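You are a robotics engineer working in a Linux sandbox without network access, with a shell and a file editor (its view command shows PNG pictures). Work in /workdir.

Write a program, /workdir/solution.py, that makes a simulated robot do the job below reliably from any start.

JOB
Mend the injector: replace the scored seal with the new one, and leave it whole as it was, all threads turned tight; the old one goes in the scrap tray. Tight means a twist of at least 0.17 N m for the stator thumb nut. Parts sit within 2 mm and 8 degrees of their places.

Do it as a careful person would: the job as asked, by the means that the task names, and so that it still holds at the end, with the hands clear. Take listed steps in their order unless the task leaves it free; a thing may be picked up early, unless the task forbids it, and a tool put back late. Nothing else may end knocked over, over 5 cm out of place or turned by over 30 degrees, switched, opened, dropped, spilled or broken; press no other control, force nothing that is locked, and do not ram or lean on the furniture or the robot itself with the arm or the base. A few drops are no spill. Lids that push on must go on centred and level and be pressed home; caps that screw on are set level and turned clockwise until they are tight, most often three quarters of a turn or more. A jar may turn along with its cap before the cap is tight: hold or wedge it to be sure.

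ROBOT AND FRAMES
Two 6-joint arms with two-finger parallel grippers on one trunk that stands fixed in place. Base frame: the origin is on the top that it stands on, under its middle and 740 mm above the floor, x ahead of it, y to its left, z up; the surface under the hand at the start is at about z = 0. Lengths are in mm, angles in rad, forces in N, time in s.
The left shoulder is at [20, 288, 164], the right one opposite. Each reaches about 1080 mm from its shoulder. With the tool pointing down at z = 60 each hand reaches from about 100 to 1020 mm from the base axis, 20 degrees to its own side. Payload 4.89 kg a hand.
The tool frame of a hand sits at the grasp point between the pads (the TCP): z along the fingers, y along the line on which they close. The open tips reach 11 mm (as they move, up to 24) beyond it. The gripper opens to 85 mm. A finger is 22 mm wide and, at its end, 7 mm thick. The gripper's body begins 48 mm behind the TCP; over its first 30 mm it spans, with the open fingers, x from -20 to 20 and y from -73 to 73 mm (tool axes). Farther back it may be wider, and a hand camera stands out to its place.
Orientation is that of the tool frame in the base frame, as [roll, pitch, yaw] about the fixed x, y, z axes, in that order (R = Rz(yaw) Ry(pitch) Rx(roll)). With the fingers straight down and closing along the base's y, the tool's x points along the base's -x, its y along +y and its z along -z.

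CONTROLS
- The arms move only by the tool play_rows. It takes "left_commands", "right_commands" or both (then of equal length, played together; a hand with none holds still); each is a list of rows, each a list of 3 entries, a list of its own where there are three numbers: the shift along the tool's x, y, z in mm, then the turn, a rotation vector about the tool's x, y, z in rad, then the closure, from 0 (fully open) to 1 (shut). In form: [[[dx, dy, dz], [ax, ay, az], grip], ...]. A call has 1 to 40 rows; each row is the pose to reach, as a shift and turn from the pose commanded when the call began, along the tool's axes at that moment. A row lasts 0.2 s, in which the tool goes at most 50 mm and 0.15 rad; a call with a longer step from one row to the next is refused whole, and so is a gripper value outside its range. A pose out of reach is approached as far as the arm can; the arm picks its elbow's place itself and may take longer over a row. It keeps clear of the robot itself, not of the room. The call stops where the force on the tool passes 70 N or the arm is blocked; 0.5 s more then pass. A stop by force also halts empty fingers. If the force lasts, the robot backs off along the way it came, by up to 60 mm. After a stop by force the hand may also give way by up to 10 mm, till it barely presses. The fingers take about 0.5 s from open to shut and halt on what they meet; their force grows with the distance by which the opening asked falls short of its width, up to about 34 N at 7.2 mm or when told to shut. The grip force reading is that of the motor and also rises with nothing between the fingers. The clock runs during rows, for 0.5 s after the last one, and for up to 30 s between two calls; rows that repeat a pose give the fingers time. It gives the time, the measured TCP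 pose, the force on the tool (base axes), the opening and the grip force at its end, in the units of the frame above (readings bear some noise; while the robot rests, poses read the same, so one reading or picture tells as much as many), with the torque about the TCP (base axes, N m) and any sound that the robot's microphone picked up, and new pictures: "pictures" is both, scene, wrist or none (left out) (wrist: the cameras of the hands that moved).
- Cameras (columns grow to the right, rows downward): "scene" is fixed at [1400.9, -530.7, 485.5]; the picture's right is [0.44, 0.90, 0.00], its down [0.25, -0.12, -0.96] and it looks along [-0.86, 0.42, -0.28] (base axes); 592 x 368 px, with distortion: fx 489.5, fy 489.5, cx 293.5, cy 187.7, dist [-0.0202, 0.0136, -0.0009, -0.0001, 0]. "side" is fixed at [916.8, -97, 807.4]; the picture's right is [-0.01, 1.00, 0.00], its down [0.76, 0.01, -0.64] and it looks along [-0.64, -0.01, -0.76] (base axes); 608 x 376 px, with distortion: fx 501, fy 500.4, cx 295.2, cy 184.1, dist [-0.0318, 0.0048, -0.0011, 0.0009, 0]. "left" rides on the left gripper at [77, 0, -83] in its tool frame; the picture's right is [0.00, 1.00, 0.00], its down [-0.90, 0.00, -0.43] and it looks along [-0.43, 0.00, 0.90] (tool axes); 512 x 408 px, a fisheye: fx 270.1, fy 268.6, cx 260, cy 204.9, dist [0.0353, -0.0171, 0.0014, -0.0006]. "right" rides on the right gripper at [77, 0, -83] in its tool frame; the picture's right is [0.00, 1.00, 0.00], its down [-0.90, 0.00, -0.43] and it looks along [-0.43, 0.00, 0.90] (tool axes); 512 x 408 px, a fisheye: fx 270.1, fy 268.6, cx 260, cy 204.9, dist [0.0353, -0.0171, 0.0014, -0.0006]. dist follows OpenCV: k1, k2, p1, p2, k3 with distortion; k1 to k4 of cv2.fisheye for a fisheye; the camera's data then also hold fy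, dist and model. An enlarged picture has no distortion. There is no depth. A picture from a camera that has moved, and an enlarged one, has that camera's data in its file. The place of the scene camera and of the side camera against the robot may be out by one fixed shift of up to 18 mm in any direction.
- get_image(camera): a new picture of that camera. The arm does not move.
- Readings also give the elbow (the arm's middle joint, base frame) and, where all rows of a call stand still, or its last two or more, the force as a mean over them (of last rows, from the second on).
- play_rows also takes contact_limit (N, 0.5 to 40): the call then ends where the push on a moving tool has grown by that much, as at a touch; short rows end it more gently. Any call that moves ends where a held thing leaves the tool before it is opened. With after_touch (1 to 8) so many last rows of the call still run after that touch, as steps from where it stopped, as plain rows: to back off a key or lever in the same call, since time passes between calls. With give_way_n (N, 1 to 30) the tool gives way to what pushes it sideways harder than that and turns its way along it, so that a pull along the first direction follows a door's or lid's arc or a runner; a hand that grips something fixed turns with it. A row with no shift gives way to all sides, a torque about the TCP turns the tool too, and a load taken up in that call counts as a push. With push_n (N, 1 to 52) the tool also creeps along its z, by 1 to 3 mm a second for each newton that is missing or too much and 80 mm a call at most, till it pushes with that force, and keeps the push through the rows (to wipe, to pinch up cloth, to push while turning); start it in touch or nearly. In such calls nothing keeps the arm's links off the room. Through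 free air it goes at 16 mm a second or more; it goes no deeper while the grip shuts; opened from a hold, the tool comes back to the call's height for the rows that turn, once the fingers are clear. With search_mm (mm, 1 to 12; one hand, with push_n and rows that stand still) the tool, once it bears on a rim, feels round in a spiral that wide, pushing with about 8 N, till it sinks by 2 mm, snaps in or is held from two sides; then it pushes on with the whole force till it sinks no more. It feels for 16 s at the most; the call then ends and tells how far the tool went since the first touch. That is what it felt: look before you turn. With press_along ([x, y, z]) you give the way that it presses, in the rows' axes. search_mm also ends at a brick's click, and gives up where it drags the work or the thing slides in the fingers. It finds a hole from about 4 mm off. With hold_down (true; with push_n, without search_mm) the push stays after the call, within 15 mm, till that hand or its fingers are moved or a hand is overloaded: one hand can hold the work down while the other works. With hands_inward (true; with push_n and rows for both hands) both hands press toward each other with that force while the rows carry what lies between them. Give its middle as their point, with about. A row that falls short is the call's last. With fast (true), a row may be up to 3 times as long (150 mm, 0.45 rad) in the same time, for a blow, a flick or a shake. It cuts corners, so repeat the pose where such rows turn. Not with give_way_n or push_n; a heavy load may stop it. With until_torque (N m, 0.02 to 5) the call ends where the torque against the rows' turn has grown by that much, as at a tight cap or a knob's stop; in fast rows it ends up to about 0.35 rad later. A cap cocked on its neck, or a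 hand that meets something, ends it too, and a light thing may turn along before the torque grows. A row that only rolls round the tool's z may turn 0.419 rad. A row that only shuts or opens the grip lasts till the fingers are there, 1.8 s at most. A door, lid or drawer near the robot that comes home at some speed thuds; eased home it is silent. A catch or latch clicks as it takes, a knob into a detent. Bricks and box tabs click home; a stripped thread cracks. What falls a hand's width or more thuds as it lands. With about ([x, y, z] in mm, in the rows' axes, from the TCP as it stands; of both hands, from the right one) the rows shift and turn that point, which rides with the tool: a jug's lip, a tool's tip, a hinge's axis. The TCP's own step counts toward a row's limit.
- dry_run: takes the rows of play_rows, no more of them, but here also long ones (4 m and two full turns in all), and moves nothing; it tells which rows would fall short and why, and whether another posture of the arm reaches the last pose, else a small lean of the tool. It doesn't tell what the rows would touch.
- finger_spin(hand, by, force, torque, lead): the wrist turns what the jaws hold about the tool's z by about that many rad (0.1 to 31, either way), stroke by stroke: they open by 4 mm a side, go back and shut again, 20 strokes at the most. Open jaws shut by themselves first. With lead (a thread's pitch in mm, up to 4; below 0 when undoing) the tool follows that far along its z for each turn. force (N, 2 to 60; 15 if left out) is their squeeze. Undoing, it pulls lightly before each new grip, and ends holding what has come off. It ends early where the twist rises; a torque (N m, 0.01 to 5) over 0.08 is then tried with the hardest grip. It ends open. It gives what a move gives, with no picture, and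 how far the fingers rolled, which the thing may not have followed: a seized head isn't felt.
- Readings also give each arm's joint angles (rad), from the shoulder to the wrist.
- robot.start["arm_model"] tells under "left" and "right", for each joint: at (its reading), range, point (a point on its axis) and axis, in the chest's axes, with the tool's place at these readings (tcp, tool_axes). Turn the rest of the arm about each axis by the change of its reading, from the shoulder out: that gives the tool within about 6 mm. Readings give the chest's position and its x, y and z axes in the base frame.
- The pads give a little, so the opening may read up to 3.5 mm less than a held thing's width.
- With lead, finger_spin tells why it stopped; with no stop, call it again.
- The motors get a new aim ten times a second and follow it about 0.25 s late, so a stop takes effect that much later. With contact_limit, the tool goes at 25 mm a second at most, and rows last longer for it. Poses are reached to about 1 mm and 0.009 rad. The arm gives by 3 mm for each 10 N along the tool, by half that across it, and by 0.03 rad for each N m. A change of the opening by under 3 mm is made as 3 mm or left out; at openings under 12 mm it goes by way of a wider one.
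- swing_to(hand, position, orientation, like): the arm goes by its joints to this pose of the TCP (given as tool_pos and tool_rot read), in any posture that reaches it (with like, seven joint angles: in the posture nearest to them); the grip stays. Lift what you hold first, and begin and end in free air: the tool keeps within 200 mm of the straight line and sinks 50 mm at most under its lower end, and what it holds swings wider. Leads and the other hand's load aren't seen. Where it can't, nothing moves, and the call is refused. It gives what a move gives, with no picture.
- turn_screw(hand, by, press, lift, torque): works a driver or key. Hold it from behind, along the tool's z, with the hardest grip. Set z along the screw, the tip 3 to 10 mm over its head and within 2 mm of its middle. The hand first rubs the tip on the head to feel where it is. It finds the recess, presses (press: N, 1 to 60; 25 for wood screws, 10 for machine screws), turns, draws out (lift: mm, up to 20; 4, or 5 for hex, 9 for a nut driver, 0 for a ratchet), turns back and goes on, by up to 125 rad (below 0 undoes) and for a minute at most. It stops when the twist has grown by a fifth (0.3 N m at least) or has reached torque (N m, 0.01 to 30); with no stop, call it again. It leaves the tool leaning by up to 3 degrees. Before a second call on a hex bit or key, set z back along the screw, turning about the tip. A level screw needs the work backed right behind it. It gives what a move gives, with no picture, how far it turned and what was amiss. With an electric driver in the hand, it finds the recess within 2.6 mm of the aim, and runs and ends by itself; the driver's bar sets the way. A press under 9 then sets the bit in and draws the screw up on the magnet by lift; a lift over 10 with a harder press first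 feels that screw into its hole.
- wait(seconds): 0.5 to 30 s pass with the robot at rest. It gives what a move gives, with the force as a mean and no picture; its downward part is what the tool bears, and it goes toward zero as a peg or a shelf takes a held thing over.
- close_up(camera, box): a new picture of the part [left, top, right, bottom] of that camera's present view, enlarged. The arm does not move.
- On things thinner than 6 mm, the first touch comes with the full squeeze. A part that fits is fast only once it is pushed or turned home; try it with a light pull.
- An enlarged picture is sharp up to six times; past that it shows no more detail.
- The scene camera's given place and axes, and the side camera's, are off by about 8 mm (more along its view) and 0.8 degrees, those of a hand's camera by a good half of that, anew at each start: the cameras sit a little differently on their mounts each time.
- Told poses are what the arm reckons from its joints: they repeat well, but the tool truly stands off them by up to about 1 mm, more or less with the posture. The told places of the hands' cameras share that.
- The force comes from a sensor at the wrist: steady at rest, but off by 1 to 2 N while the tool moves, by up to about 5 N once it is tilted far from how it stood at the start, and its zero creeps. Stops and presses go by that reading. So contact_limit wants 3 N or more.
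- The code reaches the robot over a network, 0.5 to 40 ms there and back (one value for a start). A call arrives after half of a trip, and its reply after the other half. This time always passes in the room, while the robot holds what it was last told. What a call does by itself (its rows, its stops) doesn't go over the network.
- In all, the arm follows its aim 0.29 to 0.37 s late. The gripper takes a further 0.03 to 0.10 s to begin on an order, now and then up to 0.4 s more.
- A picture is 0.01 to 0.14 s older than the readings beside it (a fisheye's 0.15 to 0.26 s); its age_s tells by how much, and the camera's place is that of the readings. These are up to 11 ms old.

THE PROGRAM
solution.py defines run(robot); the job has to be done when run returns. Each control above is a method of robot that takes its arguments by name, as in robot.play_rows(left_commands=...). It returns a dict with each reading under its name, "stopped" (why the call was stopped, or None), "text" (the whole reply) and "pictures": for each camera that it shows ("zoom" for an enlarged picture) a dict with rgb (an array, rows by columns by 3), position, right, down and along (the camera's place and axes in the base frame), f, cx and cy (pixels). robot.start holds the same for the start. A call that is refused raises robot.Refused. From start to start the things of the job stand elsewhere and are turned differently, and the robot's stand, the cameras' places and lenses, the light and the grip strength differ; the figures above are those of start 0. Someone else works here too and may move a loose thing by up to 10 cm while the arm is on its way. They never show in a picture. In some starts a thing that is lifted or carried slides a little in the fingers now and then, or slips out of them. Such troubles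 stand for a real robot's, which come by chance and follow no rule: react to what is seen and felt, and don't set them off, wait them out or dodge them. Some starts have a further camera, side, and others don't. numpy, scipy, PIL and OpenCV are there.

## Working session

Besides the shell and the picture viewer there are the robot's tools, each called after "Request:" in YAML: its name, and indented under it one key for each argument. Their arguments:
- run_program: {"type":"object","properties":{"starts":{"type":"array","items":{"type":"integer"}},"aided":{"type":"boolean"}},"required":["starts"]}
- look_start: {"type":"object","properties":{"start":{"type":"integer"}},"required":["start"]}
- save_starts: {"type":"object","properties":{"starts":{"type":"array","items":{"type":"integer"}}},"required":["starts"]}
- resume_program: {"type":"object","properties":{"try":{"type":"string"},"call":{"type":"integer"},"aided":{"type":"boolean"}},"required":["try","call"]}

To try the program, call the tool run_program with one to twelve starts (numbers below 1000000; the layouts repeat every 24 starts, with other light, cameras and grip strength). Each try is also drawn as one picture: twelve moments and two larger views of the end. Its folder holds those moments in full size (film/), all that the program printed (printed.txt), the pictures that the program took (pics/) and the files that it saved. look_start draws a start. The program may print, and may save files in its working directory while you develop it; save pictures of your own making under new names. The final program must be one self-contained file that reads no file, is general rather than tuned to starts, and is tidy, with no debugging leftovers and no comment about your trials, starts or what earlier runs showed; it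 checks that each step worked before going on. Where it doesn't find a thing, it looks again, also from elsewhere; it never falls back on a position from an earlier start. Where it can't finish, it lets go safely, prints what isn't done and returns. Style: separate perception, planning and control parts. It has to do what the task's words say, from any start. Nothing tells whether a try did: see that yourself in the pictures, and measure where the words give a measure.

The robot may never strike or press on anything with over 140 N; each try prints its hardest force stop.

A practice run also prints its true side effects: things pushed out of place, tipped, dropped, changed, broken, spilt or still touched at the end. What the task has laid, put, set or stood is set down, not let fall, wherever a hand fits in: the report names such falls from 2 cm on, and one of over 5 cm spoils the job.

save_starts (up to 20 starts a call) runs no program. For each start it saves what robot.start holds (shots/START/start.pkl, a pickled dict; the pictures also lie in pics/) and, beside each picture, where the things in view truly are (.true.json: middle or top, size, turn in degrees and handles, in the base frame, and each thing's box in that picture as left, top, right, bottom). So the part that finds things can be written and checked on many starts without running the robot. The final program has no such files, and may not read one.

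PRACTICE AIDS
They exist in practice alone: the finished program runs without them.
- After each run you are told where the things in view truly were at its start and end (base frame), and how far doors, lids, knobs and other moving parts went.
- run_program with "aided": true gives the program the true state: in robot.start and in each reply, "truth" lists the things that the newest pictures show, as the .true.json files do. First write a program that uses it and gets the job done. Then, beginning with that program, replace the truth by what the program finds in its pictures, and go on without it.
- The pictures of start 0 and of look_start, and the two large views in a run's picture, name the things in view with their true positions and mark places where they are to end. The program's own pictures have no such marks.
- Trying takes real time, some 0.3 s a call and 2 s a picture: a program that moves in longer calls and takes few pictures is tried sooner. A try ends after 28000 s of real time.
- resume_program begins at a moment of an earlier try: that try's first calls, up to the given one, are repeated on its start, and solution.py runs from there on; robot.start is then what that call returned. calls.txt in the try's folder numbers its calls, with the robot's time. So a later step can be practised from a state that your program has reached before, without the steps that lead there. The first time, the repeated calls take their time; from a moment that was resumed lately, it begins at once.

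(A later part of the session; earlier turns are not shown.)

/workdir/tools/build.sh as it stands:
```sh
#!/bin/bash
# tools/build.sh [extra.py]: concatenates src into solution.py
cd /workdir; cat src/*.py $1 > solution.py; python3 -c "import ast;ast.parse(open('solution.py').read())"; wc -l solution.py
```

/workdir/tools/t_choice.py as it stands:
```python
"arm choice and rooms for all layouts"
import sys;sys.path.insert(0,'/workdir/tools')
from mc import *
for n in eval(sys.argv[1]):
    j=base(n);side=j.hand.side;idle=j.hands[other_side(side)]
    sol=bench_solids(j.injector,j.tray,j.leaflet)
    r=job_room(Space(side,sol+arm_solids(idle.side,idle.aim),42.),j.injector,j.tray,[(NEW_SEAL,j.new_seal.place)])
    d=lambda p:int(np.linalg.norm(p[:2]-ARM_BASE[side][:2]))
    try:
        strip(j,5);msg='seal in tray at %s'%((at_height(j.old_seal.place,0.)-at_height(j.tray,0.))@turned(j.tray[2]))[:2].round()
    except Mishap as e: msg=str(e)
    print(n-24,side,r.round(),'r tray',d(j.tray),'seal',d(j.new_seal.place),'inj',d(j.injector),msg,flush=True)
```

```bash
cd /workdir; tools/build.sh; python3 tools/lint.py; md5sum solution.py; cp solution.py data/sol_041.py; diff data/sol_037.py solution.py; nohup tools/mc2 seal,drop,nut,flip,stator 3 > /dev/null 2>&1 &
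```

```text
2040 solution.py
unused globals []
unused members []
unknown members {'STEP'}
ec7f327fa6098a5bc7ddc9e7fb261855  solution.py
733a734
> FOLD_MARGIN = 32.0      # and between a wrist or hand and the shoulder of the same arm
783c784
<         solids.append(block("tray", tray, (0, 0, 0), (x, y, TRAY_FLOOR - 1), 1.5))
---
>         solids.append(block("tray floor", tray, (0, 0, 0), (x, y, TRAY_FLOOR - 1), 1.5))
836c837,838
<         for outer, inner in ((link > 4, link < 3), (link > 7, link == 4)):
---
>         for outer, inner, margin in ((link > 4, link < 3, FOLD_MARGIN),
>                                      (link > 7, link == 4, ARM_MARGIN)):
838c840
<             gaps.append((apart - radii[outer, None] - radii[inner]).min(axis=(1, 2)) - ARM_MARGIN)
---
>             gaps.append((apart - radii[outer, None] - radii[inner]).min(axis=(1, 2)) - margin)
856c858
<     return sum(np.all(np.abs(pose - other) < [25, 25, 25, 0.25, 0.1]) for other in others)
---
>     return sum(np.all(np.abs(pose - other) < [15, 15, 15, 0.25, 0.1]) for other in others)
1050c1052
<     return placed([(x, 0, 0) for x in (0, -22, 22)], tray)
---
>     return placed([(x, 0, 0) for x in (0, -30, 30)], tray)
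1065c1067
<                      space.without("tray").shaft(scrap).max(),
---
>                      space.without("tray floor").shaft(scrap).max(),
1883c1885
<         self.lower(tray_spots(self.tray), TRAY_FLOOR, self.space().without("tray"))
---
>         self.lower(tray_spots(self.tray), TRAY_FLOOR, self.space().without("tray floor"))
```

Request:
run_program:
  starts: [114,115,116,117,118,119,120,121,122,123,124,125]

```text
start 114: the program ran to its end; ended at 823 s after 371 calls; force stops 0; side effects: none; picture: runs/041_start114/film.png
truly, at the start (base frame, mm): new seal middle [210.0, 168.0, 4.0], turned 124.0 degrees; valve stator middle [156.0, 20.0, 81.0], turned 80.0 degrees; stator thumb nut middle [126.0, 25.0, 99.0], turned 80.0 degrees; stator thumb nut middle [166.0, -8.0, 99.0], turned 80.0 degrees; stator thumb nut middle [175.0, 43.0, 99.0], turned 80.0 degrees; scrap top [129.0, -198.0, 4.0], turned 80.0 degrees
truly, at the end (base frame, mm): new seal middle [156.0, 20.0, 71.0], turned 80.0 degrees; valve stator middle [156.0, 20.0, 81.0], turned 80.0 degrees; stator thumb nut middle [126.0, 25.0, 99.0], turned -123.0 degrees; stator thumb nut middle [166.0, -8.0, 99.0], turned -121.0 degrees; stator thumb nut middle [175.0, 43.0, 99.0], turned -122.0 degrees; scored seal middle [134.0, -202.0, 8.0], turned -50.0 degrees; scrap top [129.0, -198.0, 4.0], turned 80.0 degrees; injector body middle [156.0, 20.0, 49.0], turned 80.0 degrees; scrap tray middle [129.0, -198.0, 13.0], turned 80.0 degrees; leaflet middle [-173.0, 44.0, 133.0], turned 85.0 degrees
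The injector is mended, and the old seal is in the scrap tray.

start 115: the program ran to its end; ended at 1093 s after 530 calls; force stops 0; side effects: none; picture: runs/041_start115/film.png
truly, at the start (base frame, mm): new seal middle [8.0, 194.0, 4.0], turned 31.0 degrees; valve stator middle [164.0, 184.0, 81.0], turned -123.0 degrees; stator thumb nut middle [189.0, 168.0, 99.0], turned -123.0 degrees; stator thumb nut middle [165.0, 214.0, 99.0], turned -123.0 degrees; stator thumb nut middle [137.0, 170.0, 99.0], turned -123.0 degrees; scrap top [275.0, 374.0, 4.0], turned -123.0 degrees; leaflet middle [445.0, 89.0, 133.0], turned -137.0 degrees; scrap tray middle [275.0, 374.0, 13.0], turned -123.0 degrees; injector body middle [164.0, 184.0, 49.0], turned -123.0 degrees; amber bottle middle [709.0, 308.0, 50.0], turned -132.0 degrees
truly, at the end (base frame, mm): new seal middle [164.0, 184.0, 71.0], turned -3.0 degrees; valve stator middle [165.0, 184.0, 81.0], turned -123.0 degrees; stator thumb nut middle [189.0, 168.0, 99.0], turned 33.0 degrees; stator thumb nut middle [166.0, 214.0, 99.0], turned 38.0 degrees; stator thumb nut middle [137.0, 170.0, 99.0], turned -129.0 degrees; scored seal middle [275.0, 372.0, 8.0], turned -107.0 degrees; scrap top [275.0, 374.0, 4.0], turned -123.0 degrees; injector body middle [164.0, 184.0, 49.0], turned -123.0 degrees; leaflet middle [445.0, 89.0, 133.0], turned -137.0 degrees; scrap tray middle [275.0, 374.0, 13.0], turned -123.0 degrees
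Trying again: the stator has slid in the fingers.
Trying again: the right hand didn't get there: stopped in row 5 (right hand): the held thing left the tool; the commanded pose is now the measured one.
Trying again: the third nut isn't between the fingers.
Trying again: the right hand didn't get there: stopped in row 11 (right hand): the held thing left the tool; the commanded pose is now the measured one.
The injector is mended, and the old seal is in the scrap tray.

start 116: the program ran to its end; ended at 816 s after 384 calls; force stops 0; side effects: none; picture: runs/041_start116/film.png
truly, at the start (base frame, mm): new seal middle [397.0, -155.0, 4.0], turned -135.0 degrees; valve stator middle [279.0, -123.0, 81.0], turned -84.0 degrees; stator thumb nut middle [309.0, -119.0, 99.0], turned -84.0 degrees; stator thumb nut middle [261.0, -98.0, 99.0], turned -84.0 degrees; stator thumb nut middle [267.0, -150.0, 99.0], turned -84.0 degrees; scrap top [246.0, 95.0, 4.0], turned -84.0 degrees; leaflet middle [617.0, 7.0, 133.0], turned -88.0 degrees; lint free wipes box middle [714.0, -529.0, 35.0], turned -77.0 degrees; injector body middle [279.0, -123.0, 49.0], turned -84.0 degrees; scrap tray middle [246.0, 95.0, 13.0], turned -84.0 degrees
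truly, at the end (base frame, mm): new seal middle [279.0, -123.0, 71.0], turned -84.0 degrees; valve stator middle [279.0, -123.0, 81.0], turned -84.0 degrees; stator thumb nut middle [309.0, -120.0, 99.0], turned 73.0 degrees; stator thumb nut middle [261.0, -98.0, 99.0], turned 48.0 degrees; stator thumb nut middle [266.0, -150.0, 99.0], turned 66.0 degrees; scored seal middle [247.0, 101.0, 8.0], turned -100.0 degrees; scrap top [246.0, 95.0, 4.0], turned -84.0 degrees; injector body middle [279.0, -123.0, 49.0], turned -84.0 degrees; scrap tray middle [246.0, 95.0, 13.0], turned -84.0 degrees; leaflet middle [617.0, 7.0, 133.0], turned -88.0 degrees
The injector is mended, and the old seal is in the scrap tray.

start 117: the program ran to its end; ended at 980 s after 499 calls; force stops 0; side effects: none; picture: runs/041_start117/film.png
truly, at the start (base frame, mm): new seal middle [260.0, -291.0, 4.0], turned 0.0 degrees; valve stator middle [267.0, -130.0, 81.0], turned -85.0 degrees; stator thumb nut middle [296.0, -127.0, 99.0], turned -85.0 degrees; stator thumb nut middle [249.0, -105.0, 99.0], turned -85.0 degrees; stator thumb nut middle [254.0, -157.0, 99.0], turned -85.0 degrees; scrap top [237.0, 88.0, 4.0], turned -85.0 degrees; leaflet middle [547.0, -219.0, 133.0], turned -99.0 degrees; lint free wipes box middle [696.0, -542.0, 35.0], turned -78.0 degrees; amber bottle middle [619.0, 304.0, 50.0], turned -94.0 degrees; chemical jar middle [583.0, -849.0, 43.0], turned 12.0 degrees
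truly, at the end (base frame, mm): new seal middle [267.0, -130.0, 71.0], turned 156.0 degrees; valve stator middle [267.0, -130.0, 81.0], turned -85.0 degrees; stator thumb nut middle [297.0, -127.0, 99.0], turned 73.0 degrees; stator thumb nut middle [249.0, -105.0, 99.0], turned 87.0 degrees; stator thumb nut middle [254.0, -157.0, 99.0], turned 71.0 degrees; scored seal middle [235.0, 84.0, 8.0], turned -126.0 degrees; scrap top [237.0, 88.0, 4.0], turned -85.0 degrees; injector body middle [267.0, -130.0, 49.0], turned -85.0 degrees; leaflet middle [547.0, -219.0, 133.0], turned -99.0 degrees; scrap tray middle [237.0, 88.0, 13.0], turned -85.0 degrees
Trying again: the new seal doesn't go on.
Trying again: the left hand didn't get there: stopped in row 5 (left hand): the held thing left the tool; the commanded pose is now the measured one.
The injector is mended, and the old seal is in the scrap tray.

start 118: the program ran to its end; ended at 850 s after 408 calls; force stops 0; side effects: none; picture: runs/041_start118/film.png
truly, at the start (base frame, mm): new seal middle [47.0, 171.0, 4.0], turned -163.0 degrees; valve stator middle [137.0, 17.0, 81.0], turned 103.0 degrees; stator thumb nut middle [107.0, 10.0, 99.0], turned 103.0 degrees; stator thumb nut middle [157.0, -5.0, 99.0], turned 103.0 degrees; stator thumb nut middle [146.0, 45.0, 99.0], turned 103.0 degrees; scrap top [195.0, -196.0, 4.0], turned 103.0 degrees
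truly, at the end (base frame, mm): new seal middle [137.0, 17.0, 71.0], turned -137.0 degrees; valve stator middle [137.0, 17.0, 81.0], turned 103.0 degrees; stator thumb nut middle [108.0, 10.0, 99.0], turned -100.0 degrees; stator thumb nut middle [157.0, -5.0, 99.0], turned -107.0 degrees; stator thumb nut middle [146.0, 45.0, 99.0], turned -102.0 degrees; scored seal middle [197.0, -195.0, 8.0], turned -45.0 degrees; scrap top [195.0, -196.0, 4.0], turned 103.0 degrees; injector body middle [137.0, 17.0, 49.0], turned 103.0 degrees; scrap tray middle [195.0, -196.0, 13.0], turned 103.0 degrees; leaflet middle [-204.0, -55.0, 133.0], turned 97.0 degrees
Trying again: the stator has slid in the fingers.
The injector is mended, and the old seal is in the scrap tray.

start 119: the program ran to its end; ended at 855 s after 414 calls; force stops 0; side effects: none; picture: runs/041_start119/film.png
truly, at the start (base frame, mm): new seal middle [81.0, -124.0, 4.0], turned -112.0 degrees; valve stator middle [221.0, -124.0, 81.0], turned -59.0 degrees; stator thumb nut middle [247.0, -108.0, 99.0], turned -59.0 degrees; stator thumb nut middle [195.0, -109.0, 99.0], turned -59.0 degrees; stator thumb nut middle [222.0, -154.0, 99.0], turned -59.0 degrees; scrap top [98.0, 59.0, 4.0], turned -59.0 degrees; leaflet middle [409.0, -58.0, 133.0], turned -63.0 degrees; chemical jar middle [822.0, -630.0, 43.0], turned 38.0 degrees
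truly, at the end (base frame, mm): new seal middle [221.0, -124.0, 71.0], turned -59.0 degrees; valve stator middle [221.0, -124.0, 81.0], turned -59.0 degrees; stator thumb nut middle [247.0, -108.0, 99.0], turned 76.0 degrees; stator thumb nut middle [195.0, -109.0, 99.0], turned 66.0 degrees; stator thumb nut middle [222.0, -154.0, 99.0], turned 113.0 degrees; scored seal middle [102.0, 60.0, 8.0], turned -108.0 degrees; scrap top [98.0, 59.0, 4.0], turned -59.0 degrees; injector body middle [221.0, -124.0, 49.0], turned -59.0 degrees; leaflet middle [409.0, -58.0, 133.0], turned -63.0 degrees; scrap tray middle [98.0, 59.0, 13.0], turned -59.0 degrees
Trying again: the new seal has slid in the fingers.
Trying again: the stator has slid in the fingers.
The injector is mended, and the old seal is in the scrap tray.

start 120: the program ran to its end; ended at 810 s after 363 calls; force stops 0; side effects: none; picture: runs/041_start120/film.png
truly, at the start (base frame, mm): new seal middle [217.0, 36.0, 4.0], turned 21.0 degrees; valve stator middle [317.0, -105.0, 81.0], turned 142.0 degrees; stator thumb nut middle [299.0, -128.0, 99.0], turned 142.0 degrees; stator thumb nut middle [347.0, -109.0, 99.0], turned 142.0 degrees; stator thumb nut middle [306.0, -77.0, 99.0], turned 142.0 degrees; scrap top [497.0, -231.0, 4.0], turned 142.0 degrees; leaflet middle [242.0, -275.0, 133.0], turned 131.0 degrees; injector body middle [317.0, -105.0, 49.0], turned 142.0 degrees; scrap tray middle [497.0, -231.0, 13.0], turned 142.0 degrees
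truly, at the end (base frame, mm): new seal middle [317.0, -104.0, 71.0], turned 22.0 degrees; valve stator middle [317.0, -105.0, 81.0], turned 142.0 degrees; stator thumb nut middle [299.0, -128.0, 99.0], turned -53.0 degrees; stator thumb nut middle [347.0, -108.0, 99.0], turned -67.0 degrees; stator thumb nut middle [306.0, -77.0, 99.0], turned -57.0 degrees; scored seal middle [499.0, -235.0, 8.0], turned 99.0 degrees; scrap top [497.0, -231.0, 4.0], turned 142.0 degrees; injector body middle [317.0, -104.0, 49.0], turned 142.0 degrees; leaflet middle [242.0, -275.0, 133.0], turned 131.0 degrees; scrap tray middle [497.0, -231.0, 13.0], turned 142.0 degrees
The injector is mended, and the old seal is in the scrap tray.

start 121: the program ran to its end; ended at 1017 s after 485 calls; force stops 0; side effects: none; picture: runs/041_start121/film.png
truly, at the start (base frame, mm): new seal middle [46.0, 156.0, 4.0], turned 132.0 degrees; valve stator middle [119.0, 44.0, 81.0], turned 98.0 degrees; stator thumb nut middle [89.0, 40.0, 99.0], turned 98.0 degrees; stator thumb nut middle [138.0, 21.0, 99.0], turned 98.0 degrees; stator thumb nut middle [130.0, 72.0, 99.0], turned 98.0 degrees; scrap top [160.0, -172.0, 4.0], turned 98.0 degrees
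truly, at the end (base frame, mm): new seal middle [120.0, 44.0, 71.0], turned 98.0 degrees; valve stator middle [120.0, 45.0, 81.0], turned 98.0 degrees; stator thumb nut middle [90.0, 40.0, 99.0], turned 155.0 degrees; stator thumb nut middle [138.0, 20.0, 99.0], turned -113.0 degrees; stator thumb nut middle [131.0, 72.0, 99.0], turned -108.0 degrees; scored seal middle [160.0, -169.0, 8.0], turned 156.0 degrees; scrap top [160.0, -172.0, 4.0], turned 98.0 degrees; injector body middle [120.0, 44.0, 49.0], turned 97.0 degrees; leaflet middle [-163.0, 31.0, 133.0], turned 98.0 degrees; scrap tray middle [160.0, -172.0, 13.0], turned 98.0 degrees
Trying again: the right hand didn't get there: stopped in row 6 (right hand): the held thing left the tool; the commanded pose is now the measured one.
Trying again: the stator isn't between the fingers.
Trying again: the right hand didn't get there: stopped in row 5 (right hand): the held thing left the tool; the commanded pose is now the measured one.
The injector is mended, and the old seal is in the scrap tray.

start 122: the program ran to its end; ended at 816 s after 368 calls; force stops 0; side effects: none; picture: runs/041_start122/film.png
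truly, at the start (base frame, mm): new seal middle [156.0, -247.0, 4.0], turned 120.0 degrees; valve stator middle [168.0, -128.0, 81.0], turned -89.0 degrees; stator thumb nut middle [198.0, -127.0, 99.0], turned -89.0 degrees; stator thumb nut middle [153.0, -102.0, 99.0], turned -89.0 degrees; stator thumb nut middle [154.0, -154.0, 99.0], turned -89.0 degrees; scrap top [154.0, 92.0, 4.0], turned -89.0 degrees; lint free wipes box middle [568.0, -569.0, 35.0], turned -82.0 degrees; leaflet middle [397.0, -215.0, 133.0], turned -83.0 degrees; amber bottle middle [564.0, -854.0, 88.0], turned -8.0 degrees; chemical jar middle [435.0, -867.0, 43.0], turned 8.0 degrees; injector body middle [168.0, -128.0, 49.0], turned -89.0 degrees
truly, at the end (base frame, mm): new seal middle [169.0, -127.0, 71.0], turned 32.0 degrees; valve stator middle [168.0, -127.0, 81.0], turned -89.0 degrees; stator thumb nut middle [199.0, -126.0, 99.0], turned 67.0 degrees; stator thumb nut middle [153.0, -102.0, 99.0], turned 58.0 degrees; stator thumb nut middle [154.0, -154.0, 99.0], turned 67.0 degrees; scored seal middle [150.0, 87.0, 8.0], turned -135.0 degrees; scrap top [154.0, 92.0, 4.0], turned -89.0 degrees; injector body middle [169.0, -127.0, 49.0], turned -89.0 degrees; leaflet middle [397.0, -215.0, 133.0], turned -83.0 degrees; scrap tray middle [154.0, 92.0, 13.0], turned -89.0 degrees
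The injector is mended, and the old seal is in the scrap tray.

start 123: the program ran to its end; ended at 850 s after 391 calls; force stops 0; side effects: none; picture: runs/041_start123/film.png
truly, at the start (base frame, mm): new seal middle [275.0, -210.0, 4.0], turned -161.0 degrees; valve stator middle [177.0, -44.0, 81.0], turned -58.0 degrees; stator thumb nut middle [202.0, -28.0, 99.0], turned -58.0 degrees; stator thumb nut middle [150.0, -30.0, 99.0], turned -58.0 degrees; stator thumb nut middle [178.0, -74.0, 99.0], turned -58.0 degrees; scrap top [52.0, 137.0, 4.0], turned -58.0 degrees; leaflet middle [506.0, 39.0, 133.0], turned -43.0 degrees; lint free wipes box middle [746.0, -220.0, 35.0], turned -51.0 degrees; chemical jar middle [782.0, -545.0, 43.0], turned 39.0 degrees
truly, at the end (base frame, mm): new seal middle [176.0, -44.0, 71.0], turned -179.0 degrees; valve stator middle [176.0, -44.0, 81.0], turned -58.0 degrees; stator thumb nut middle [202.0, -28.0, 99.0], turned 110.0 degrees; stator thumb nut middle [150.0, -30.0, 99.0], turned 101.0 degrees; stator thumb nut middle [177.0, -74.0, 99.0], turned 101.0 degrees; scored seal middle [50.0, 136.0, 8.0], turned -70.0 degrees; scrap top [52.0, 137.0, 4.0], turned -58.0 degrees; injector body middle [176.0, -44.0, 49.0], turned -58.0 degrees; scrap tray middle [52.0, 137.0, 13.0], turned -58.0 degrees; leaflet middle [506.0, 39.0, 133.0], turned -43.0 degrees
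Trying again: the left hand didn't get there: stopped in row 3 (left hand): the held thing left the tool; the commanded pose is now the measured one.
The injector is mended, and the old seal is in the scrap tray.

start 124: the program ran to its end; ended at 819 s after 371 calls; force stops 0; side effects: none; picture: runs/041_start124/film.png
truly, at the start (base frame, mm): new seal middle [178.0, 211.0, 4.0], turned -123.0 degrees; valve stator middle [85.0, 135.0, 81.0], turned 96.0 degrees; stator thumb nut middle [55.0, 132.0, 99.0], turned 96.0 degrees; stator thumb nut middle [103.0, 111.0, 99.0], turned 96.0 degrees; stator thumb nut middle [97.0, 163.0, 99.0], turned 96.0 degrees; scrap top [118.0, -82.0, 4.0], turned 96.0 degrees
truly, at the end (base frame, mm): new seal middle [85.0, 135.0, 71.0], turned -144.0 degrees; valve stator middle [85.0, 135.0, 81.0], turned 96.0 degrees; stator thumb nut middle [55.0, 132.0, 99.0], turned -115.0 degrees; stator thumb nut middle [103.0, 111.0, 99.0], turned -111.0 degrees; stator thumb nut middle [97.0, 163.0, 99.0], turned -107.0 degrees; scored seal middle [119.0, -79.0, 8.0], turned -82.0 degrees; scrap top [118.0, -82.0, 4.0], turned 96.0 degrees; injector body middle [85.0, 135.0, 49.0], turned 96.0 degrees; leaflet middle [-190.0, 222.0, 133.0], turned 94.0 degrees; scrap tray middle [118.0, -82.0, 13.0], turned 96.0 degrees
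The injector is mended, and the old seal is in the scrap tray.

start 125: the program ran to its end; ended at 819 s after 369 calls; force stops 0; side effects: none; picture: runs/041_start125/film.png
truly, at the start (base frame, mm): new seal middle [375.0, 110.0, 4.0], turned -176.0 degrees; valve stator middle [339.0, -60.0, 81.0], turned 123.0 degrees; stator thumb nut middle [314.0, -76.0, 99.0], turned 123.0 degrees; stator thumb nut middle [366.0, -73.0, 99.0], turned 123.0 degrees; stator thumb nut middle [337.0, -30.0, 99.0], turned 123.0 degrees; scrap top [468.0, -238.0, 4.0], turned 123.0 degrees; leaflet middle [151.0, -244.0, 133.0], turned 127.0 degrees; injector body middle [339.0, -60.0, 49.0], turned 123.0 degrees; scrap tray middle [468.0, -238.0, 13.0], turned 123.0 degrees
truly, at the end (base frame, mm): new seal middle [339.0, -60.0, 71.0], turned -117.0 degrees; valve stator middle [338.0, -60.0, 81.0], turned 124.0 degrees; stator thumb nut middle [313.0, -76.0, 99.0], turned -72.0 degrees; stator thumb nut middle [365.0, -73.0, 99.0], turned -82.0 degrees; stator thumb nut middle [337.0, -30.0, 99.0], turned -70.0 degrees; scored seal middle [469.0, -244.0, 8.0], turned 80.0 degrees; scrap top [468.0, -238.0, 4.0], turned 123.0 degrees; injector body middle [338.0, -59.0, 49.0], turned 123.0 degrees; leaflet middle [151.0, -244.0, 133.0], turned 127.0 degrees; scrap tray middle [468.0, -238.0, 13.0], turned 123.0 degrees
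The injector is mended, and the old seal is in the scrap tray.
```

```bash
cd /workdir; cat /tmp/mc_a.txt /tmp/mc_b.txt; pgrep -fa mc.py
```

```text
Trying again: there is no free way for the hand.
Trying again: there is no free way for the hand.
Trying again: there is no free way for the hand.
Trying again: there is no free way for the hand.
Trying again: there is no free way for the hand.
Trying again: there is no free way for the hand.
Trying again: there is no free way for the hand.
Trying again: there is no free way for the hand.
[(('drop', 'looks'), 93), (('drop', 'ok'), 36), (('flip', 'looks'), 108), (('flip', 'ok'), 36), (('nut', 'looks'), 51), (('nut', 'ok'), 36), (('seal', 'looks'), 36), (('seal', 'ok'), 36), (('stator', 'looks'), 36), (('stator', 'ok'), 36)]
Trying again: there is no free way for the hand.
Trying again: there is no free way for the hand.
Trying again: there is no free way for the hand.
33 left drop [148. 319.  12.] [-0.8  0.6  0. ] 0 the second nut isn't t retrieve<<module> 1s
Trying again: there is no free way for the hand.
Trying again: there is no free way for the hand.
Trying again: there is no free way for the hand.
Trying again: there is no free way for the hand.
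Trying again: there is no free way for the hand.
Trying again: there is no free way for the hand.
[(('drop', 'bad'), 1), (('drop', 'looks'), 95), (('drop', 'ok'), 35), (('flip', 'looks'), 108), (('flip', 'ok'), 36), (('nut', 'looks'), 52), (('nut', 'ok'), 36), (('seal', 'looks'), 36), (('seal', 'ok'), 36), (('stator', 'looks'), 36), (('stator', 'ok'), 36)]
```

Request:
run_program:
  starts: [126,127,128,129,130,131,132,133,134,135,136,137]

```text
start 126: the program ran to its end; ended at 832 s after 383 calls; force stops 0; side effects: none; picture: runs/042_start126/film.png
truly, at the start (base frame, mm): new seal middle [146.0, 50.0, 4.0], turned 63.0 degrees; valve stator middle [124.0, -80.0, 81.0], turned 134.0 degrees; stator thumb nut middle [102.0, -101.0, 99.0], turned 134.0 degrees; stator thumb nut middle [153.0, -89.0, 99.0], turned 134.0 degrees; stator thumb nut middle [117.0, -51.0, 99.0], turned 134.0 degrees; scrap top [284.0, -232.0, 4.0], turned 134.0 degrees; scrap tray middle [284.0, -232.0, 13.0], turned 134.0 degrees
truly, at the end (base frame, mm): new seal middle [124.0, -81.0, 71.0], turned 14.0 degrees; valve stator middle [123.0, -81.0, 81.0], turned 134.0 degrees; stator thumb nut middle [102.0, -101.0, 99.0], turned -57.0 degrees; stator thumb nut middle [153.0, -89.0, 99.0], turned -64.0 degrees; stator thumb nut middle [117.0, -51.0, 99.0], turned -54.0 degrees; scored seal middle [284.0, -237.0, 8.0], turned -20.0 degrees; scrap top [284.0, -232.0, 4.0], turned 134.0 degrees; injector body middle [124.0, -80.0, 49.0], turned 134.0 degrees; leaflet middle [-126.0, -163.0, 133.0], turned 122.0 degrees; scrap tray middle [284.0, -232.0, 13.0], turned 134.0 degrees
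The injector is mended, and the old seal is in the scrap tray.

start 127: the program ran to its end; ended at 825 s after 398 calls; force stops 0; side effects: none; picture: runs/042_start127/film.png
truly, at the start (base frame, mm): new seal middle [507.0, 19.0, 4.0], turned 104.0 degrees; valve stator middle [317.0, 94.0, 81.0], turned 34.0 degrees; stator thumb nut middle [300.0, 119.0, 99.0], turned 34.0 degrees; stator thumb nut middle [304.0, 67.0, 99.0], turned 34.0 degrees; stator thumb nut middle [347.0, 97.0, 99.0], turned 34.0 degrees; scrap top [141.0, -38.0, 4.0], turned 34.0 degrees; leaflet middle [279.0, 345.0, 133.0], turned 42.0 degrees; injector body middle [317.0, 94.0, 49.0], turned 34.0 degrees
truly, at the end (base frame, mm): new seal middle [317.0, 94.0, 71.0], turned 154.0 degrees; valve stator middle [317.0, 94.0, 81.0], turned 34.0 degrees; stator thumb nut middle [300.0, 119.0, 99.0], turned 178.0 degrees; stator thumb nut middle [304.0, 67.0, 99.0], turned -177.0 degrees; stator thumb nut middle [347.0, 97.0, 99.0], turned -121.0 degrees; scored seal middle [138.0, -36.0, 8.0], turned -160.0 degrees; scrap top [141.0, -38.0, 4.0], turned 34.0 degrees; injector body middle [317.0, 94.0, 49.0], turned 34.0 degrees; leaflet middle [279.0, 345.0, 133.0], turned 42.0 degrees; scrap tray middle [141.0, -38.0, 13.0], turned 34.0 degrees
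Trying again: the right hand didn't get there: stopped in row 6 (right hand): the held thing left the tool; the commanded pose is now the measured one.
Trying again: the right hand didn't get there: stopped in row 6 (right hand): the held thing left the tool; the commanded pose is now the measured one.
The injector is mended, and the old seal is in the scrap tray.

start 128: the program ran to its end; ended at 934 s after 521 calls; force stops 0; side effects: none; picture: runs/042_start128/film.png
truly, at the start (base frame, mm): new seal middle [187.0, -298.0, 4.0], turned -11.0 degrees; valve stator middle [268.0, -105.0, 81.0], turned -80.0 degrees; stator thumb nut middle [298.0, -100.0, 99.0], turned -80.0 degrees; stator thumb nut middle [249.0, -82.0, 99.0], turned -80.0 degrees; stator thumb nut middle [258.0, -133.0, 99.0], turned -80.0 degrees; scrap top [222.0, 110.0, 4.0], turned -80.0 degrees; leaflet middle [576.0, -173.0, 133.0], turned -89.0 degrees; lint free wipes box middle [727.0, -484.0, 35.0], turned -73.0 degrees; chemical jar middle [638.0, -798.0, 43.0], turned 17.0 degrees; amber bottle middle [765.0, -767.0, 88.0], turned 1.0 degrees; injector body middle [268.0, -105.0, 49.0], turned -80.0 degrees
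truly, at the end (base frame, mm): new seal middle [269.0, -105.0, 71.0], turned 40.0 degrees; valve stator middle [268.0, -105.0, 81.0], turned -81.0 degrees; stator thumb nut middle [298.0, -100.0, 99.0], turned 74.0 degrees; stator thumb nut middle [249.0, -82.0, 99.0], turned 77.0 degrees; stator thumb nut middle [131.0, -361.0, 12.0], turned -173.0 degrees; scored seal middle [221.0, 106.0, 8.0], turned -125.0 degrees; scrap top [222.0, 110.0, 4.0], turned -80.0 degrees; injector body middle [268.0, -105.0, 49.0], turned -80.0 degrees
Trying again: the new seal isn't between the fingers.
Trying again: the left hand didn't get there: stopped in row 5 (left hand): the held thing left the tool; the commanded pose is now the measured one.
Trying again: the left hand didn't get there: stopped in row 6 (left hand): the held thing left the tool; the commanded pose is now the measured one.
Trying again: there is no free way for the hand.
Trying again: there is no free way for the hand.
Trying again: there is no free way for the hand.
Trying again: there is no free way for the hand.
Trying again: there is no free way for the hand.
Giving up: there is no free way for the hand. Not done: screw the third nut tight.

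start 129: the program ran to its end; ended at 909 s after 448 calls; force stops 0; side effects: none; picture: runs/042_start129/film.png
truly, at the start (base frame, mm): new seal middle [54.0, -96.0, 4.0], turned -16.0 degrees; valve stator middle [198.0, 124.0, 81.0], turned -121.0 degrees; stator thumb nut middle [224.0, 109.0, 99.0], turned -121.0 degrees; stator thumb nut middle [199.0, 154.0, 99.0], turned -121.0 degrees; stator thumb nut middle [172.0, 110.0, 99.0], turned -121.0 degrees; scrap top [303.0, 318.0, 4.0], turned -121.0 degrees; leaflet middle [419.0, 103.0, 133.0], turned -116.0 degrees; injector body middle [198.0, 124.0, 49.0], turned -121.0 degrees; scrap tray middle [303.0, 318.0, 13.0], turned -121.0 degrees
truly, at the end (base frame, mm): new seal middle [198.0, 124.0, 71.0], turned -1.0 degrees; valve stator middle [198.0, 124.0, 81.0], turned -121.0 degrees; stator thumb nut middle [224.0, 109.0, 99.0], turned -44.0 degrees; stator thumb nut middle [199.0, 154.0, 99.0], turned 45.0 degrees; stator thumb nut middle [172.0, 110.0, 99.0], turned 20.0 degrees; scored seal middle [303.0, 323.0, 8.0], turned -67.0 degrees; scrap top [303.0, 318.0, 4.0], turned -121.0 degrees; injector body middle [198.0, 124.0, 49.0], turned -121.0 degrees; leaflet middle [419.0, 103.0, 133.0], turned -116.0 degrees; scrap tray middle [303.0, 318.0, 13.0], turned -121.0 degrees
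Trying again: the right hand didn't get there: stopped in row 6 (right hand): the held thing left the tool; the commanded pose is now the measured one.
Trying again: the first nut isn't where it was.
Trying again: the third nut has slid in the fingers.
The injector is mended, and the old seal is in the scrap tray.

start 130: the program ran to its end; ended at 823 s after 382 calls; force stops 0; side effects: none; picture: runs/042_start130/film.png
truly, at the start (base frame, mm): new seal middle [97.0, 236.0, 4.0], turned 91.0 degrees; valve stator middle [143.0, 52.0, 81.0], turned 90.0 degrees; stator thumb nut middle [113.0, 52.0, 99.0], turned 90.0 degrees; stator thumb nut middle [158.0, 26.0, 99.0], turned 90.0 degrees; stator thumb nut middle [158.0, 78.0, 99.0], turned 90.0 degrees; scrap top [153.0, -168.0, 4.0], turned 90.0 degrees
truly, at the end (base frame, mm): new seal middle [143.0, 52.0, 71.0], turned 90.0 degrees; valve stator middle [142.0, 51.0, 81.0], turned 90.0 degrees; stator thumb nut middle [113.0, 52.0, 99.0], turned -124.0 degrees; stator thumb nut middle [158.0, 26.0, 99.0], turned -116.0 degrees; stator thumb nut middle [158.0, 78.0, 99.0], turned -101.0 degrees; scored seal middle [154.0, -167.0, 8.0], turned -79.0 degrees; scrap top [153.0, -168.0, 4.0], turned 90.0 degrees; injector body middle [143.0, 52.0, 49.0], turned 90.0 degrees; scrap tray middle [153.0, -168.0, 13.0], turned 90.0 degrees; leaflet middle [-193.0, 13.0, 133.0], turned 95.0 degrees
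The injector is mended, and the old seal is in the scrap tray.

start 131: the program ran to its end; ended at 593 s after 312 calls; force stops 0; side effects: none; picture: runs/042_start131/film.png
truly, at the start (base frame, mm): new seal middle [145.0, 48.0, 4.0], turned 121.0 degrees; valve stator middle [174.0, 180.0, 81.0], turned -124.0 degrees; stator thumb nut middle [199.0, 163.0, 99.0], turned -124.0 degrees; stator thumb nut middle [176.0, 209.0, 99.0], turned -124.0 degrees; stator thumb nut middle [147.0, 167.0, 99.0], turned -124.0 degrees; scrap top [290.0, 367.0, 4.0], turned -124.0 degrees; leaflet middle [443.0, 125.0, 133.0], turned -114.0 degrees; scrap tray middle [290.0, 367.0, 13.0], turned -124.0 degrees; injector body middle [174.0, 180.0, 49.0], turned -124.0 degrees
truly, at the end (base frame, mm): new seal middle [174.0, 180.0, 71.0], turned 116.0 degrees; valve stator middle [-30.0, 129.0, 19.0], turned -90.0 degrees; stator thumb nut middle [220.0, 39.0, 15.0], turned 48.0 degrees; stator thumb nut middle [261.0, 101.0, 15.0], turned 29.0 degrees; stator thumb nut middle [301.0, 181.0, 15.0], turned 18.0 degrees; scored seal middle [293.0, 367.0, 8.0], turned -166.0 degrees; scrap top [290.0, 367.0, 4.0], turned -124.0 degrees; injector body middle [174.0, 180.0, 49.0], turned -124.0 degrees
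Trying again: the stator has met something on its way down.
Trying again: the stator isn't between the fingers.
Trying again: there is no free way for the hand.
Trying again: there is no free way for the hand.
Trying again: there is no free way for the hand.
Trying again: there is no free way for the hand.
Trying again: there is no free way for the hand.
Trying again: there is no free way for the hand.
Giving up: there is no free way for the hand. Not done: put the stator back; screw the first nut tight; screw the second nut tight; screw the third nut tight.

start 132: the program ran to its end; ended at 1871 s after 945 calls; force stops 0; side effects: none; picture: runs/042_start132/film.png
truly, at the start (base frame, mm): new seal middle [52.0, 154.0, 4.0], turned 98.0 degrees; valve stator middle [189.0, 170.0, 81.0], turned -127.0 degrees; stator thumb nut middle [213.0, 152.0, 99.0], turned -127.0 degrees; stator thumb nut middle [193.0, 200.0, 99.0], turned -127.0 degrees; stator thumb nut middle [162.0, 158.0, 99.0], turned -127.0 degrees; scrap top [313.0, 352.0, 4.0], turned -127.0 degrees; scrap tray middle [313.0, 352.0, 13.0], turned -127.0 degrees
truly, at the end (base frame, mm): new seal middle [189.0, 170.0, 71.0], turned 113.0 degrees; valve stator middle [308.0, -49.0, 19.0], turned -106.0 degrees; stator thumb nut middle [239.0, 60.0, 15.0], turned 15.0 degrees; stator thumb nut middle [340.0, 219.0, 15.0], turned 43.0 degrees; stator thumb nut middle [300.0, 140.0, 15.0], turned 41.0 degrees; scored seal middle [317.0, 353.0, 8.0], turned -168.0 degrees; scrap top [313.0, 352.0, 4.0], turned -127.0 degrees; injector body middle [189.0, 170.0, 49.0], turned -127.0 degrees; leaflet middle [521.0, 53.0, 133.0], turned -108.0 degrees
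Trying again: the right hand didn't get there: stopped in row 6 (right hand): the held thing left the tool; the commanded pose is now the measured one.
Trying again: the stator isn't to be seen.
Trying again: the stator isn't to be seen.
Trying again: the stator isn't to be seen.
Trying again: the stator isn't to be seen.
Trying again: the stator isn't to be seen.
Trying again: the stator isn't to be seen.
Giving up: the stator isn't to be seen. Not done: put the stator back; screw the first nut tight; screw the second nut tight; screw the third nut tight.

start 133: the program ran to its end; ended at 825 s after 373 calls; force stops 0; side effects: none; picture: runs/042_start133/film.png
truly, at the start (base frame, mm): new seal middle [75.0, 120.0, 4.0], turned -106.0 degrees; valve stator middle [156.0, 50.0, 81.0], turned 56.0 degrees; stator thumb nut middle [131.0, 67.0, 99.0], turned 56.0 degrees; stator thumb nut middle [154.0, 20.0, 99.0], turned 56.0 degrees; stator thumb nut middle [183.0, 63.0, 99.0], turned 56.0 degrees; scrap top [41.0, -138.0, 4.0], turned 56.0 degrees; leaflet middle [911.0, 488.0, 133.0], turned 146.0 degrees
truly, at the end (base frame, mm): new seal middle [156.0, 50.0, 71.0], turned -64.0 degrees; valve stator middle [157.0, 49.0, 81.0], turned 56.0 degrees; stator thumb nut middle [131.0, 66.0, 99.0], turned -160.0 degrees; stator thumb nut middle [154.0, 20.0, 99.0], turned -156.0 degrees; stator thumb nut middle [183.0, 63.0, 99.0], turned -146.0 degrees; scored seal middle [46.0, -136.0, 8.0], turned 15.0 degrees; scrap top [41.0, -138.0, 4.0], turned 56.0 degrees; injector body middle [156.0, 50.0, 49.0], turned 56.0 degrees; scrap tray middle [41.0, -138.0, 13.0], turned 56.0 degrees; leaflet middle [-143.0, 108.0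, 133.0], turned 60.0 degrees
The injector is mended, and the old seal is in the scrap tray.

start 134: the program ran to its end; ended at 829 s after 373 calls; force stops 0; side effects: none; picture: runs/042_start134/film.png
truly, at the start (base frame, mm): new seal middle [234.0, -304.0, 4.0], turned -135.0 degrees; valve stator middle [265.0, -145.0, 81.0], turned -91.0 degrees; stator thumb nut middle [295.0, -145.0, 99.0], turned -91.0 degrees; stator thumb nut middle [251.0, -118.0, 99.0], turned -91.0 degrees; stator thumb nut middle [250.0, -170.0, 99.0], turned -91.0 degrees; scrap top [259.0, 76.0, 4.0], turned -91.0 degrees; injector body middle [265.0, -145.0, 49.0], turned -91.0 degrees; scrap tray middle [259.0, 76.0, 13.0], turned -91.0 degrees; lint free wipes box middle [646.0, -602.0, 35.0], turned -84.0 degrees; leaflet middle [548.0, -273.0, 133.0], turned -98.0 degrees; chemical jar middle [501.0, -894.0, 43.0], turned 6.0 degrees
truly, at the end (base frame, mm): new seal middle [264.0, -145.0, 71.0], turned -91.0 degrees; valve stator middle [264.0, -145.0, 81.0], turned -91.0 degrees; stator thumb nut middle [294.0, -145.0, 99.0], turned 70.0 degrees; stator thumb nut middle [250.0, -118.0, 99.0], turned 69.0 degrees; stator thumb nut middle [249.0, -170.0, 99.0], turned 80.0 degrees; scored seal middle [257.0, 72.0, 8.0], turned -142.0 degrees; scrap top [259.0, 76.0, 4.0], turned -91.0 degrees; injector body middle [264.0, -144.0, 49.0], turned -91.0 degrees; leaflet middle [548.0, -273.0, 133.0], turned -98.0 degrees; scrap tray middle [259.0, 76.0, 13.0], turned -91.0 degrees
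The injector is mended, and the old seal is in the scrap tray.

start 135: the program ran to its end; ended at 829 s after 374 calls; force stops 0; side effects: none; picture: runs/042_start135/film.png
truly, at the start (base frame, mm): new seal middle [171.0, 306.0, 4.0], turned -156.0 degrees; valve stator middle [138.0, 63.0, 81.0], turned 86.0 degrees; stator thumb nut middle [108.0, 65.0, 99.0], turned 86.0 degrees; stator thumb nut middle [151.0, 36.0, 99.0], turned 86.0 degrees; stator thumb nut middle [155.0, 88.0, 99.0], turned 86.0 degrees; scrap top [132.0, -157.0, 4.0], turned 86.0 degrees; leaflet middle [575.0, 819.0, 133.0], turned 176.0 degrees; injector body middle [138.0, 63.0, 49.0], turned 86.0 degrees
truly, at the end (base frame, mm): new seal middle [138.0, 63.0, 71.0], turned -154.0 degrees; valve stator middle [137.0, 63.0, 81.0], turned 85.0 degrees; stator thumb nut middle [108.0, 65.0, 99.0], turned -134.0 degrees; stator thumb nut middle [151.0, 36.0, 99.0], turned -106.0 degrees; stator thumb nut middle [155.0, 88.0, 99.0], turned -115.0 degrees; scored seal middle [134.0, -156.0, 8.0], turned -94.0 degrees; scrap top [132.0, -157.0, 4.0], turned 86.0 degrees; injector body middle [138.0, 63.0, 49.0], turned 86.0 degrees; scrap tray middle [132.0, -157.0, 13.0], turned 86.0 degrees; leaflet middle [-189.0, -34.0, 133.0], turned 81.0 degrees
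The injector is mended, and the old seal is in the scrap tray.

start 136: the program ran to its end; ended at 853 s after 376 calls; force stops 0; side effects: none; picture: runs/042_start136/film.png
truly, at the start (base frame, mm): new seal middle [97.0, 190.0, 4.0], turned -131.0 degrees; valve stator middle [136.0, 45.0, 81.0], turned 89.0 degrees; stator thumb nut middle [106.0, 45.0, 99.0], turned 89.0 degrees; stator thumb nut middle [151.0, 19.0, 99.0], turned 89.0 degrees; stator thumb nut middle [152.0, 71.0, 99.0], turned 89.0 degrees; scrap top [144.0, -175.0, 4.0], turned 89.0 degrees
truly, at the end (base frame, mm): new seal middle [136.0, 45.0, 71.0], turned -151.0 degrees; valve stator middle [135.0, 45.0, 81.0], turned 89.0 degrees; stator thumb nut middle [106.0, 45.0, 99.0], turned -127.0 degrees; stator thumb nut middle [151.0, 18.0, 99.0], turned -117.0 degrees; stator thumb nut middle [151.0, 70.0, 99.0], turned -111.0 degrees; scored seal middle [147.0, -169.0, 8.0], turned -81.0 degrees; scrap top [144.0, -175.0, 4.0], turned 89.0 degrees; injector body middle [136.0, 45.0, 49.0], turned 89.0 degrees; leaflet middle [-160.0, 141.0, 133.0], turned 88.0 degrees; scrap tray middle [144.0, -175.0, 13.0], turned 89.0 degrees
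The injector is mended, and the old seal is in the scrap tray.

start 137: the program ran to its end; ended at 1819 s after 911 calls; force stops 0; side effects: none; picture: runs/042_start137/film.png
truly, at the start (base frame, mm): new seal middle [359.0, -243.0, 4.0], turned 135.0 degrees; valve stator middle [245.0, -137.0, 81.0], turned -58.0 degrees; stator thumb nut middle [271.0, -121.0, 99.0], turned -58.0 degrees; stator thumb nut middle [219.0, -123.0, 99.0], turned -58.0 degrees; stator thumb nut middle [246.0, -167.0, 99.0], turned -58.0 degrees; scrap top [119.0, 44.0, 4.0], turned -58.0 degrees; leaflet middle [551.0, -17.0, 133.0], turned -68.0 degrees; injector body middle [245.0, -137.0, 49.0], turned -58.0 degrees
truly, at the end (base frame, mm): new seal middle [359.0, -243.0, 4.0], turned 135.0 degrees; valve stator middle [219.0, 88.0, 19.0], turned -134.0 degrees; stator thumb nut middle [382.0, -101.0, 15.0], turned 117.0 degrees; stator thumb nut middle [101.0, -160.0, 15.0], turned 107.0 degrees; stator thumb nut middle [341.0, -21.0, 15.0], turned 120.0 degrees; scored seal middle [245.0, -137.0, 71.0], turned -58.0 degrees; scrap top [119.0, 44.0, 4.0], turned -58.0 degrees; injector body middle [245.0, -137.0, 49.0], turned -58.0 degrees; scrap tray middle [119.0, 44.0, 13.0], turned -58.0 degrees; leaflet middle [551.0, -17.0, 133.0], turned -68.0 degrees
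Trying again: the left hand didn't get there: stopped in row 8 (left hand): the held thing left the tool; the commanded pose is now the measured one.
Trying again: the stator isn't to be seen.
Trying again: the stator isn't to be seen.
Trying again: the stator isn't to be seen.
Trying again: the stator isn't to be seen.
Trying again: the stator isn't to be seen.
Trying again: the stator isn't to be seen.
Giving up: the stator isn't to be seen. Not done: take off the stator; put the old seal in the scrap tray; fit the new seal; put the stator back; screw the first nut tight; screw the second nut tight; screw the third nut tight.
```

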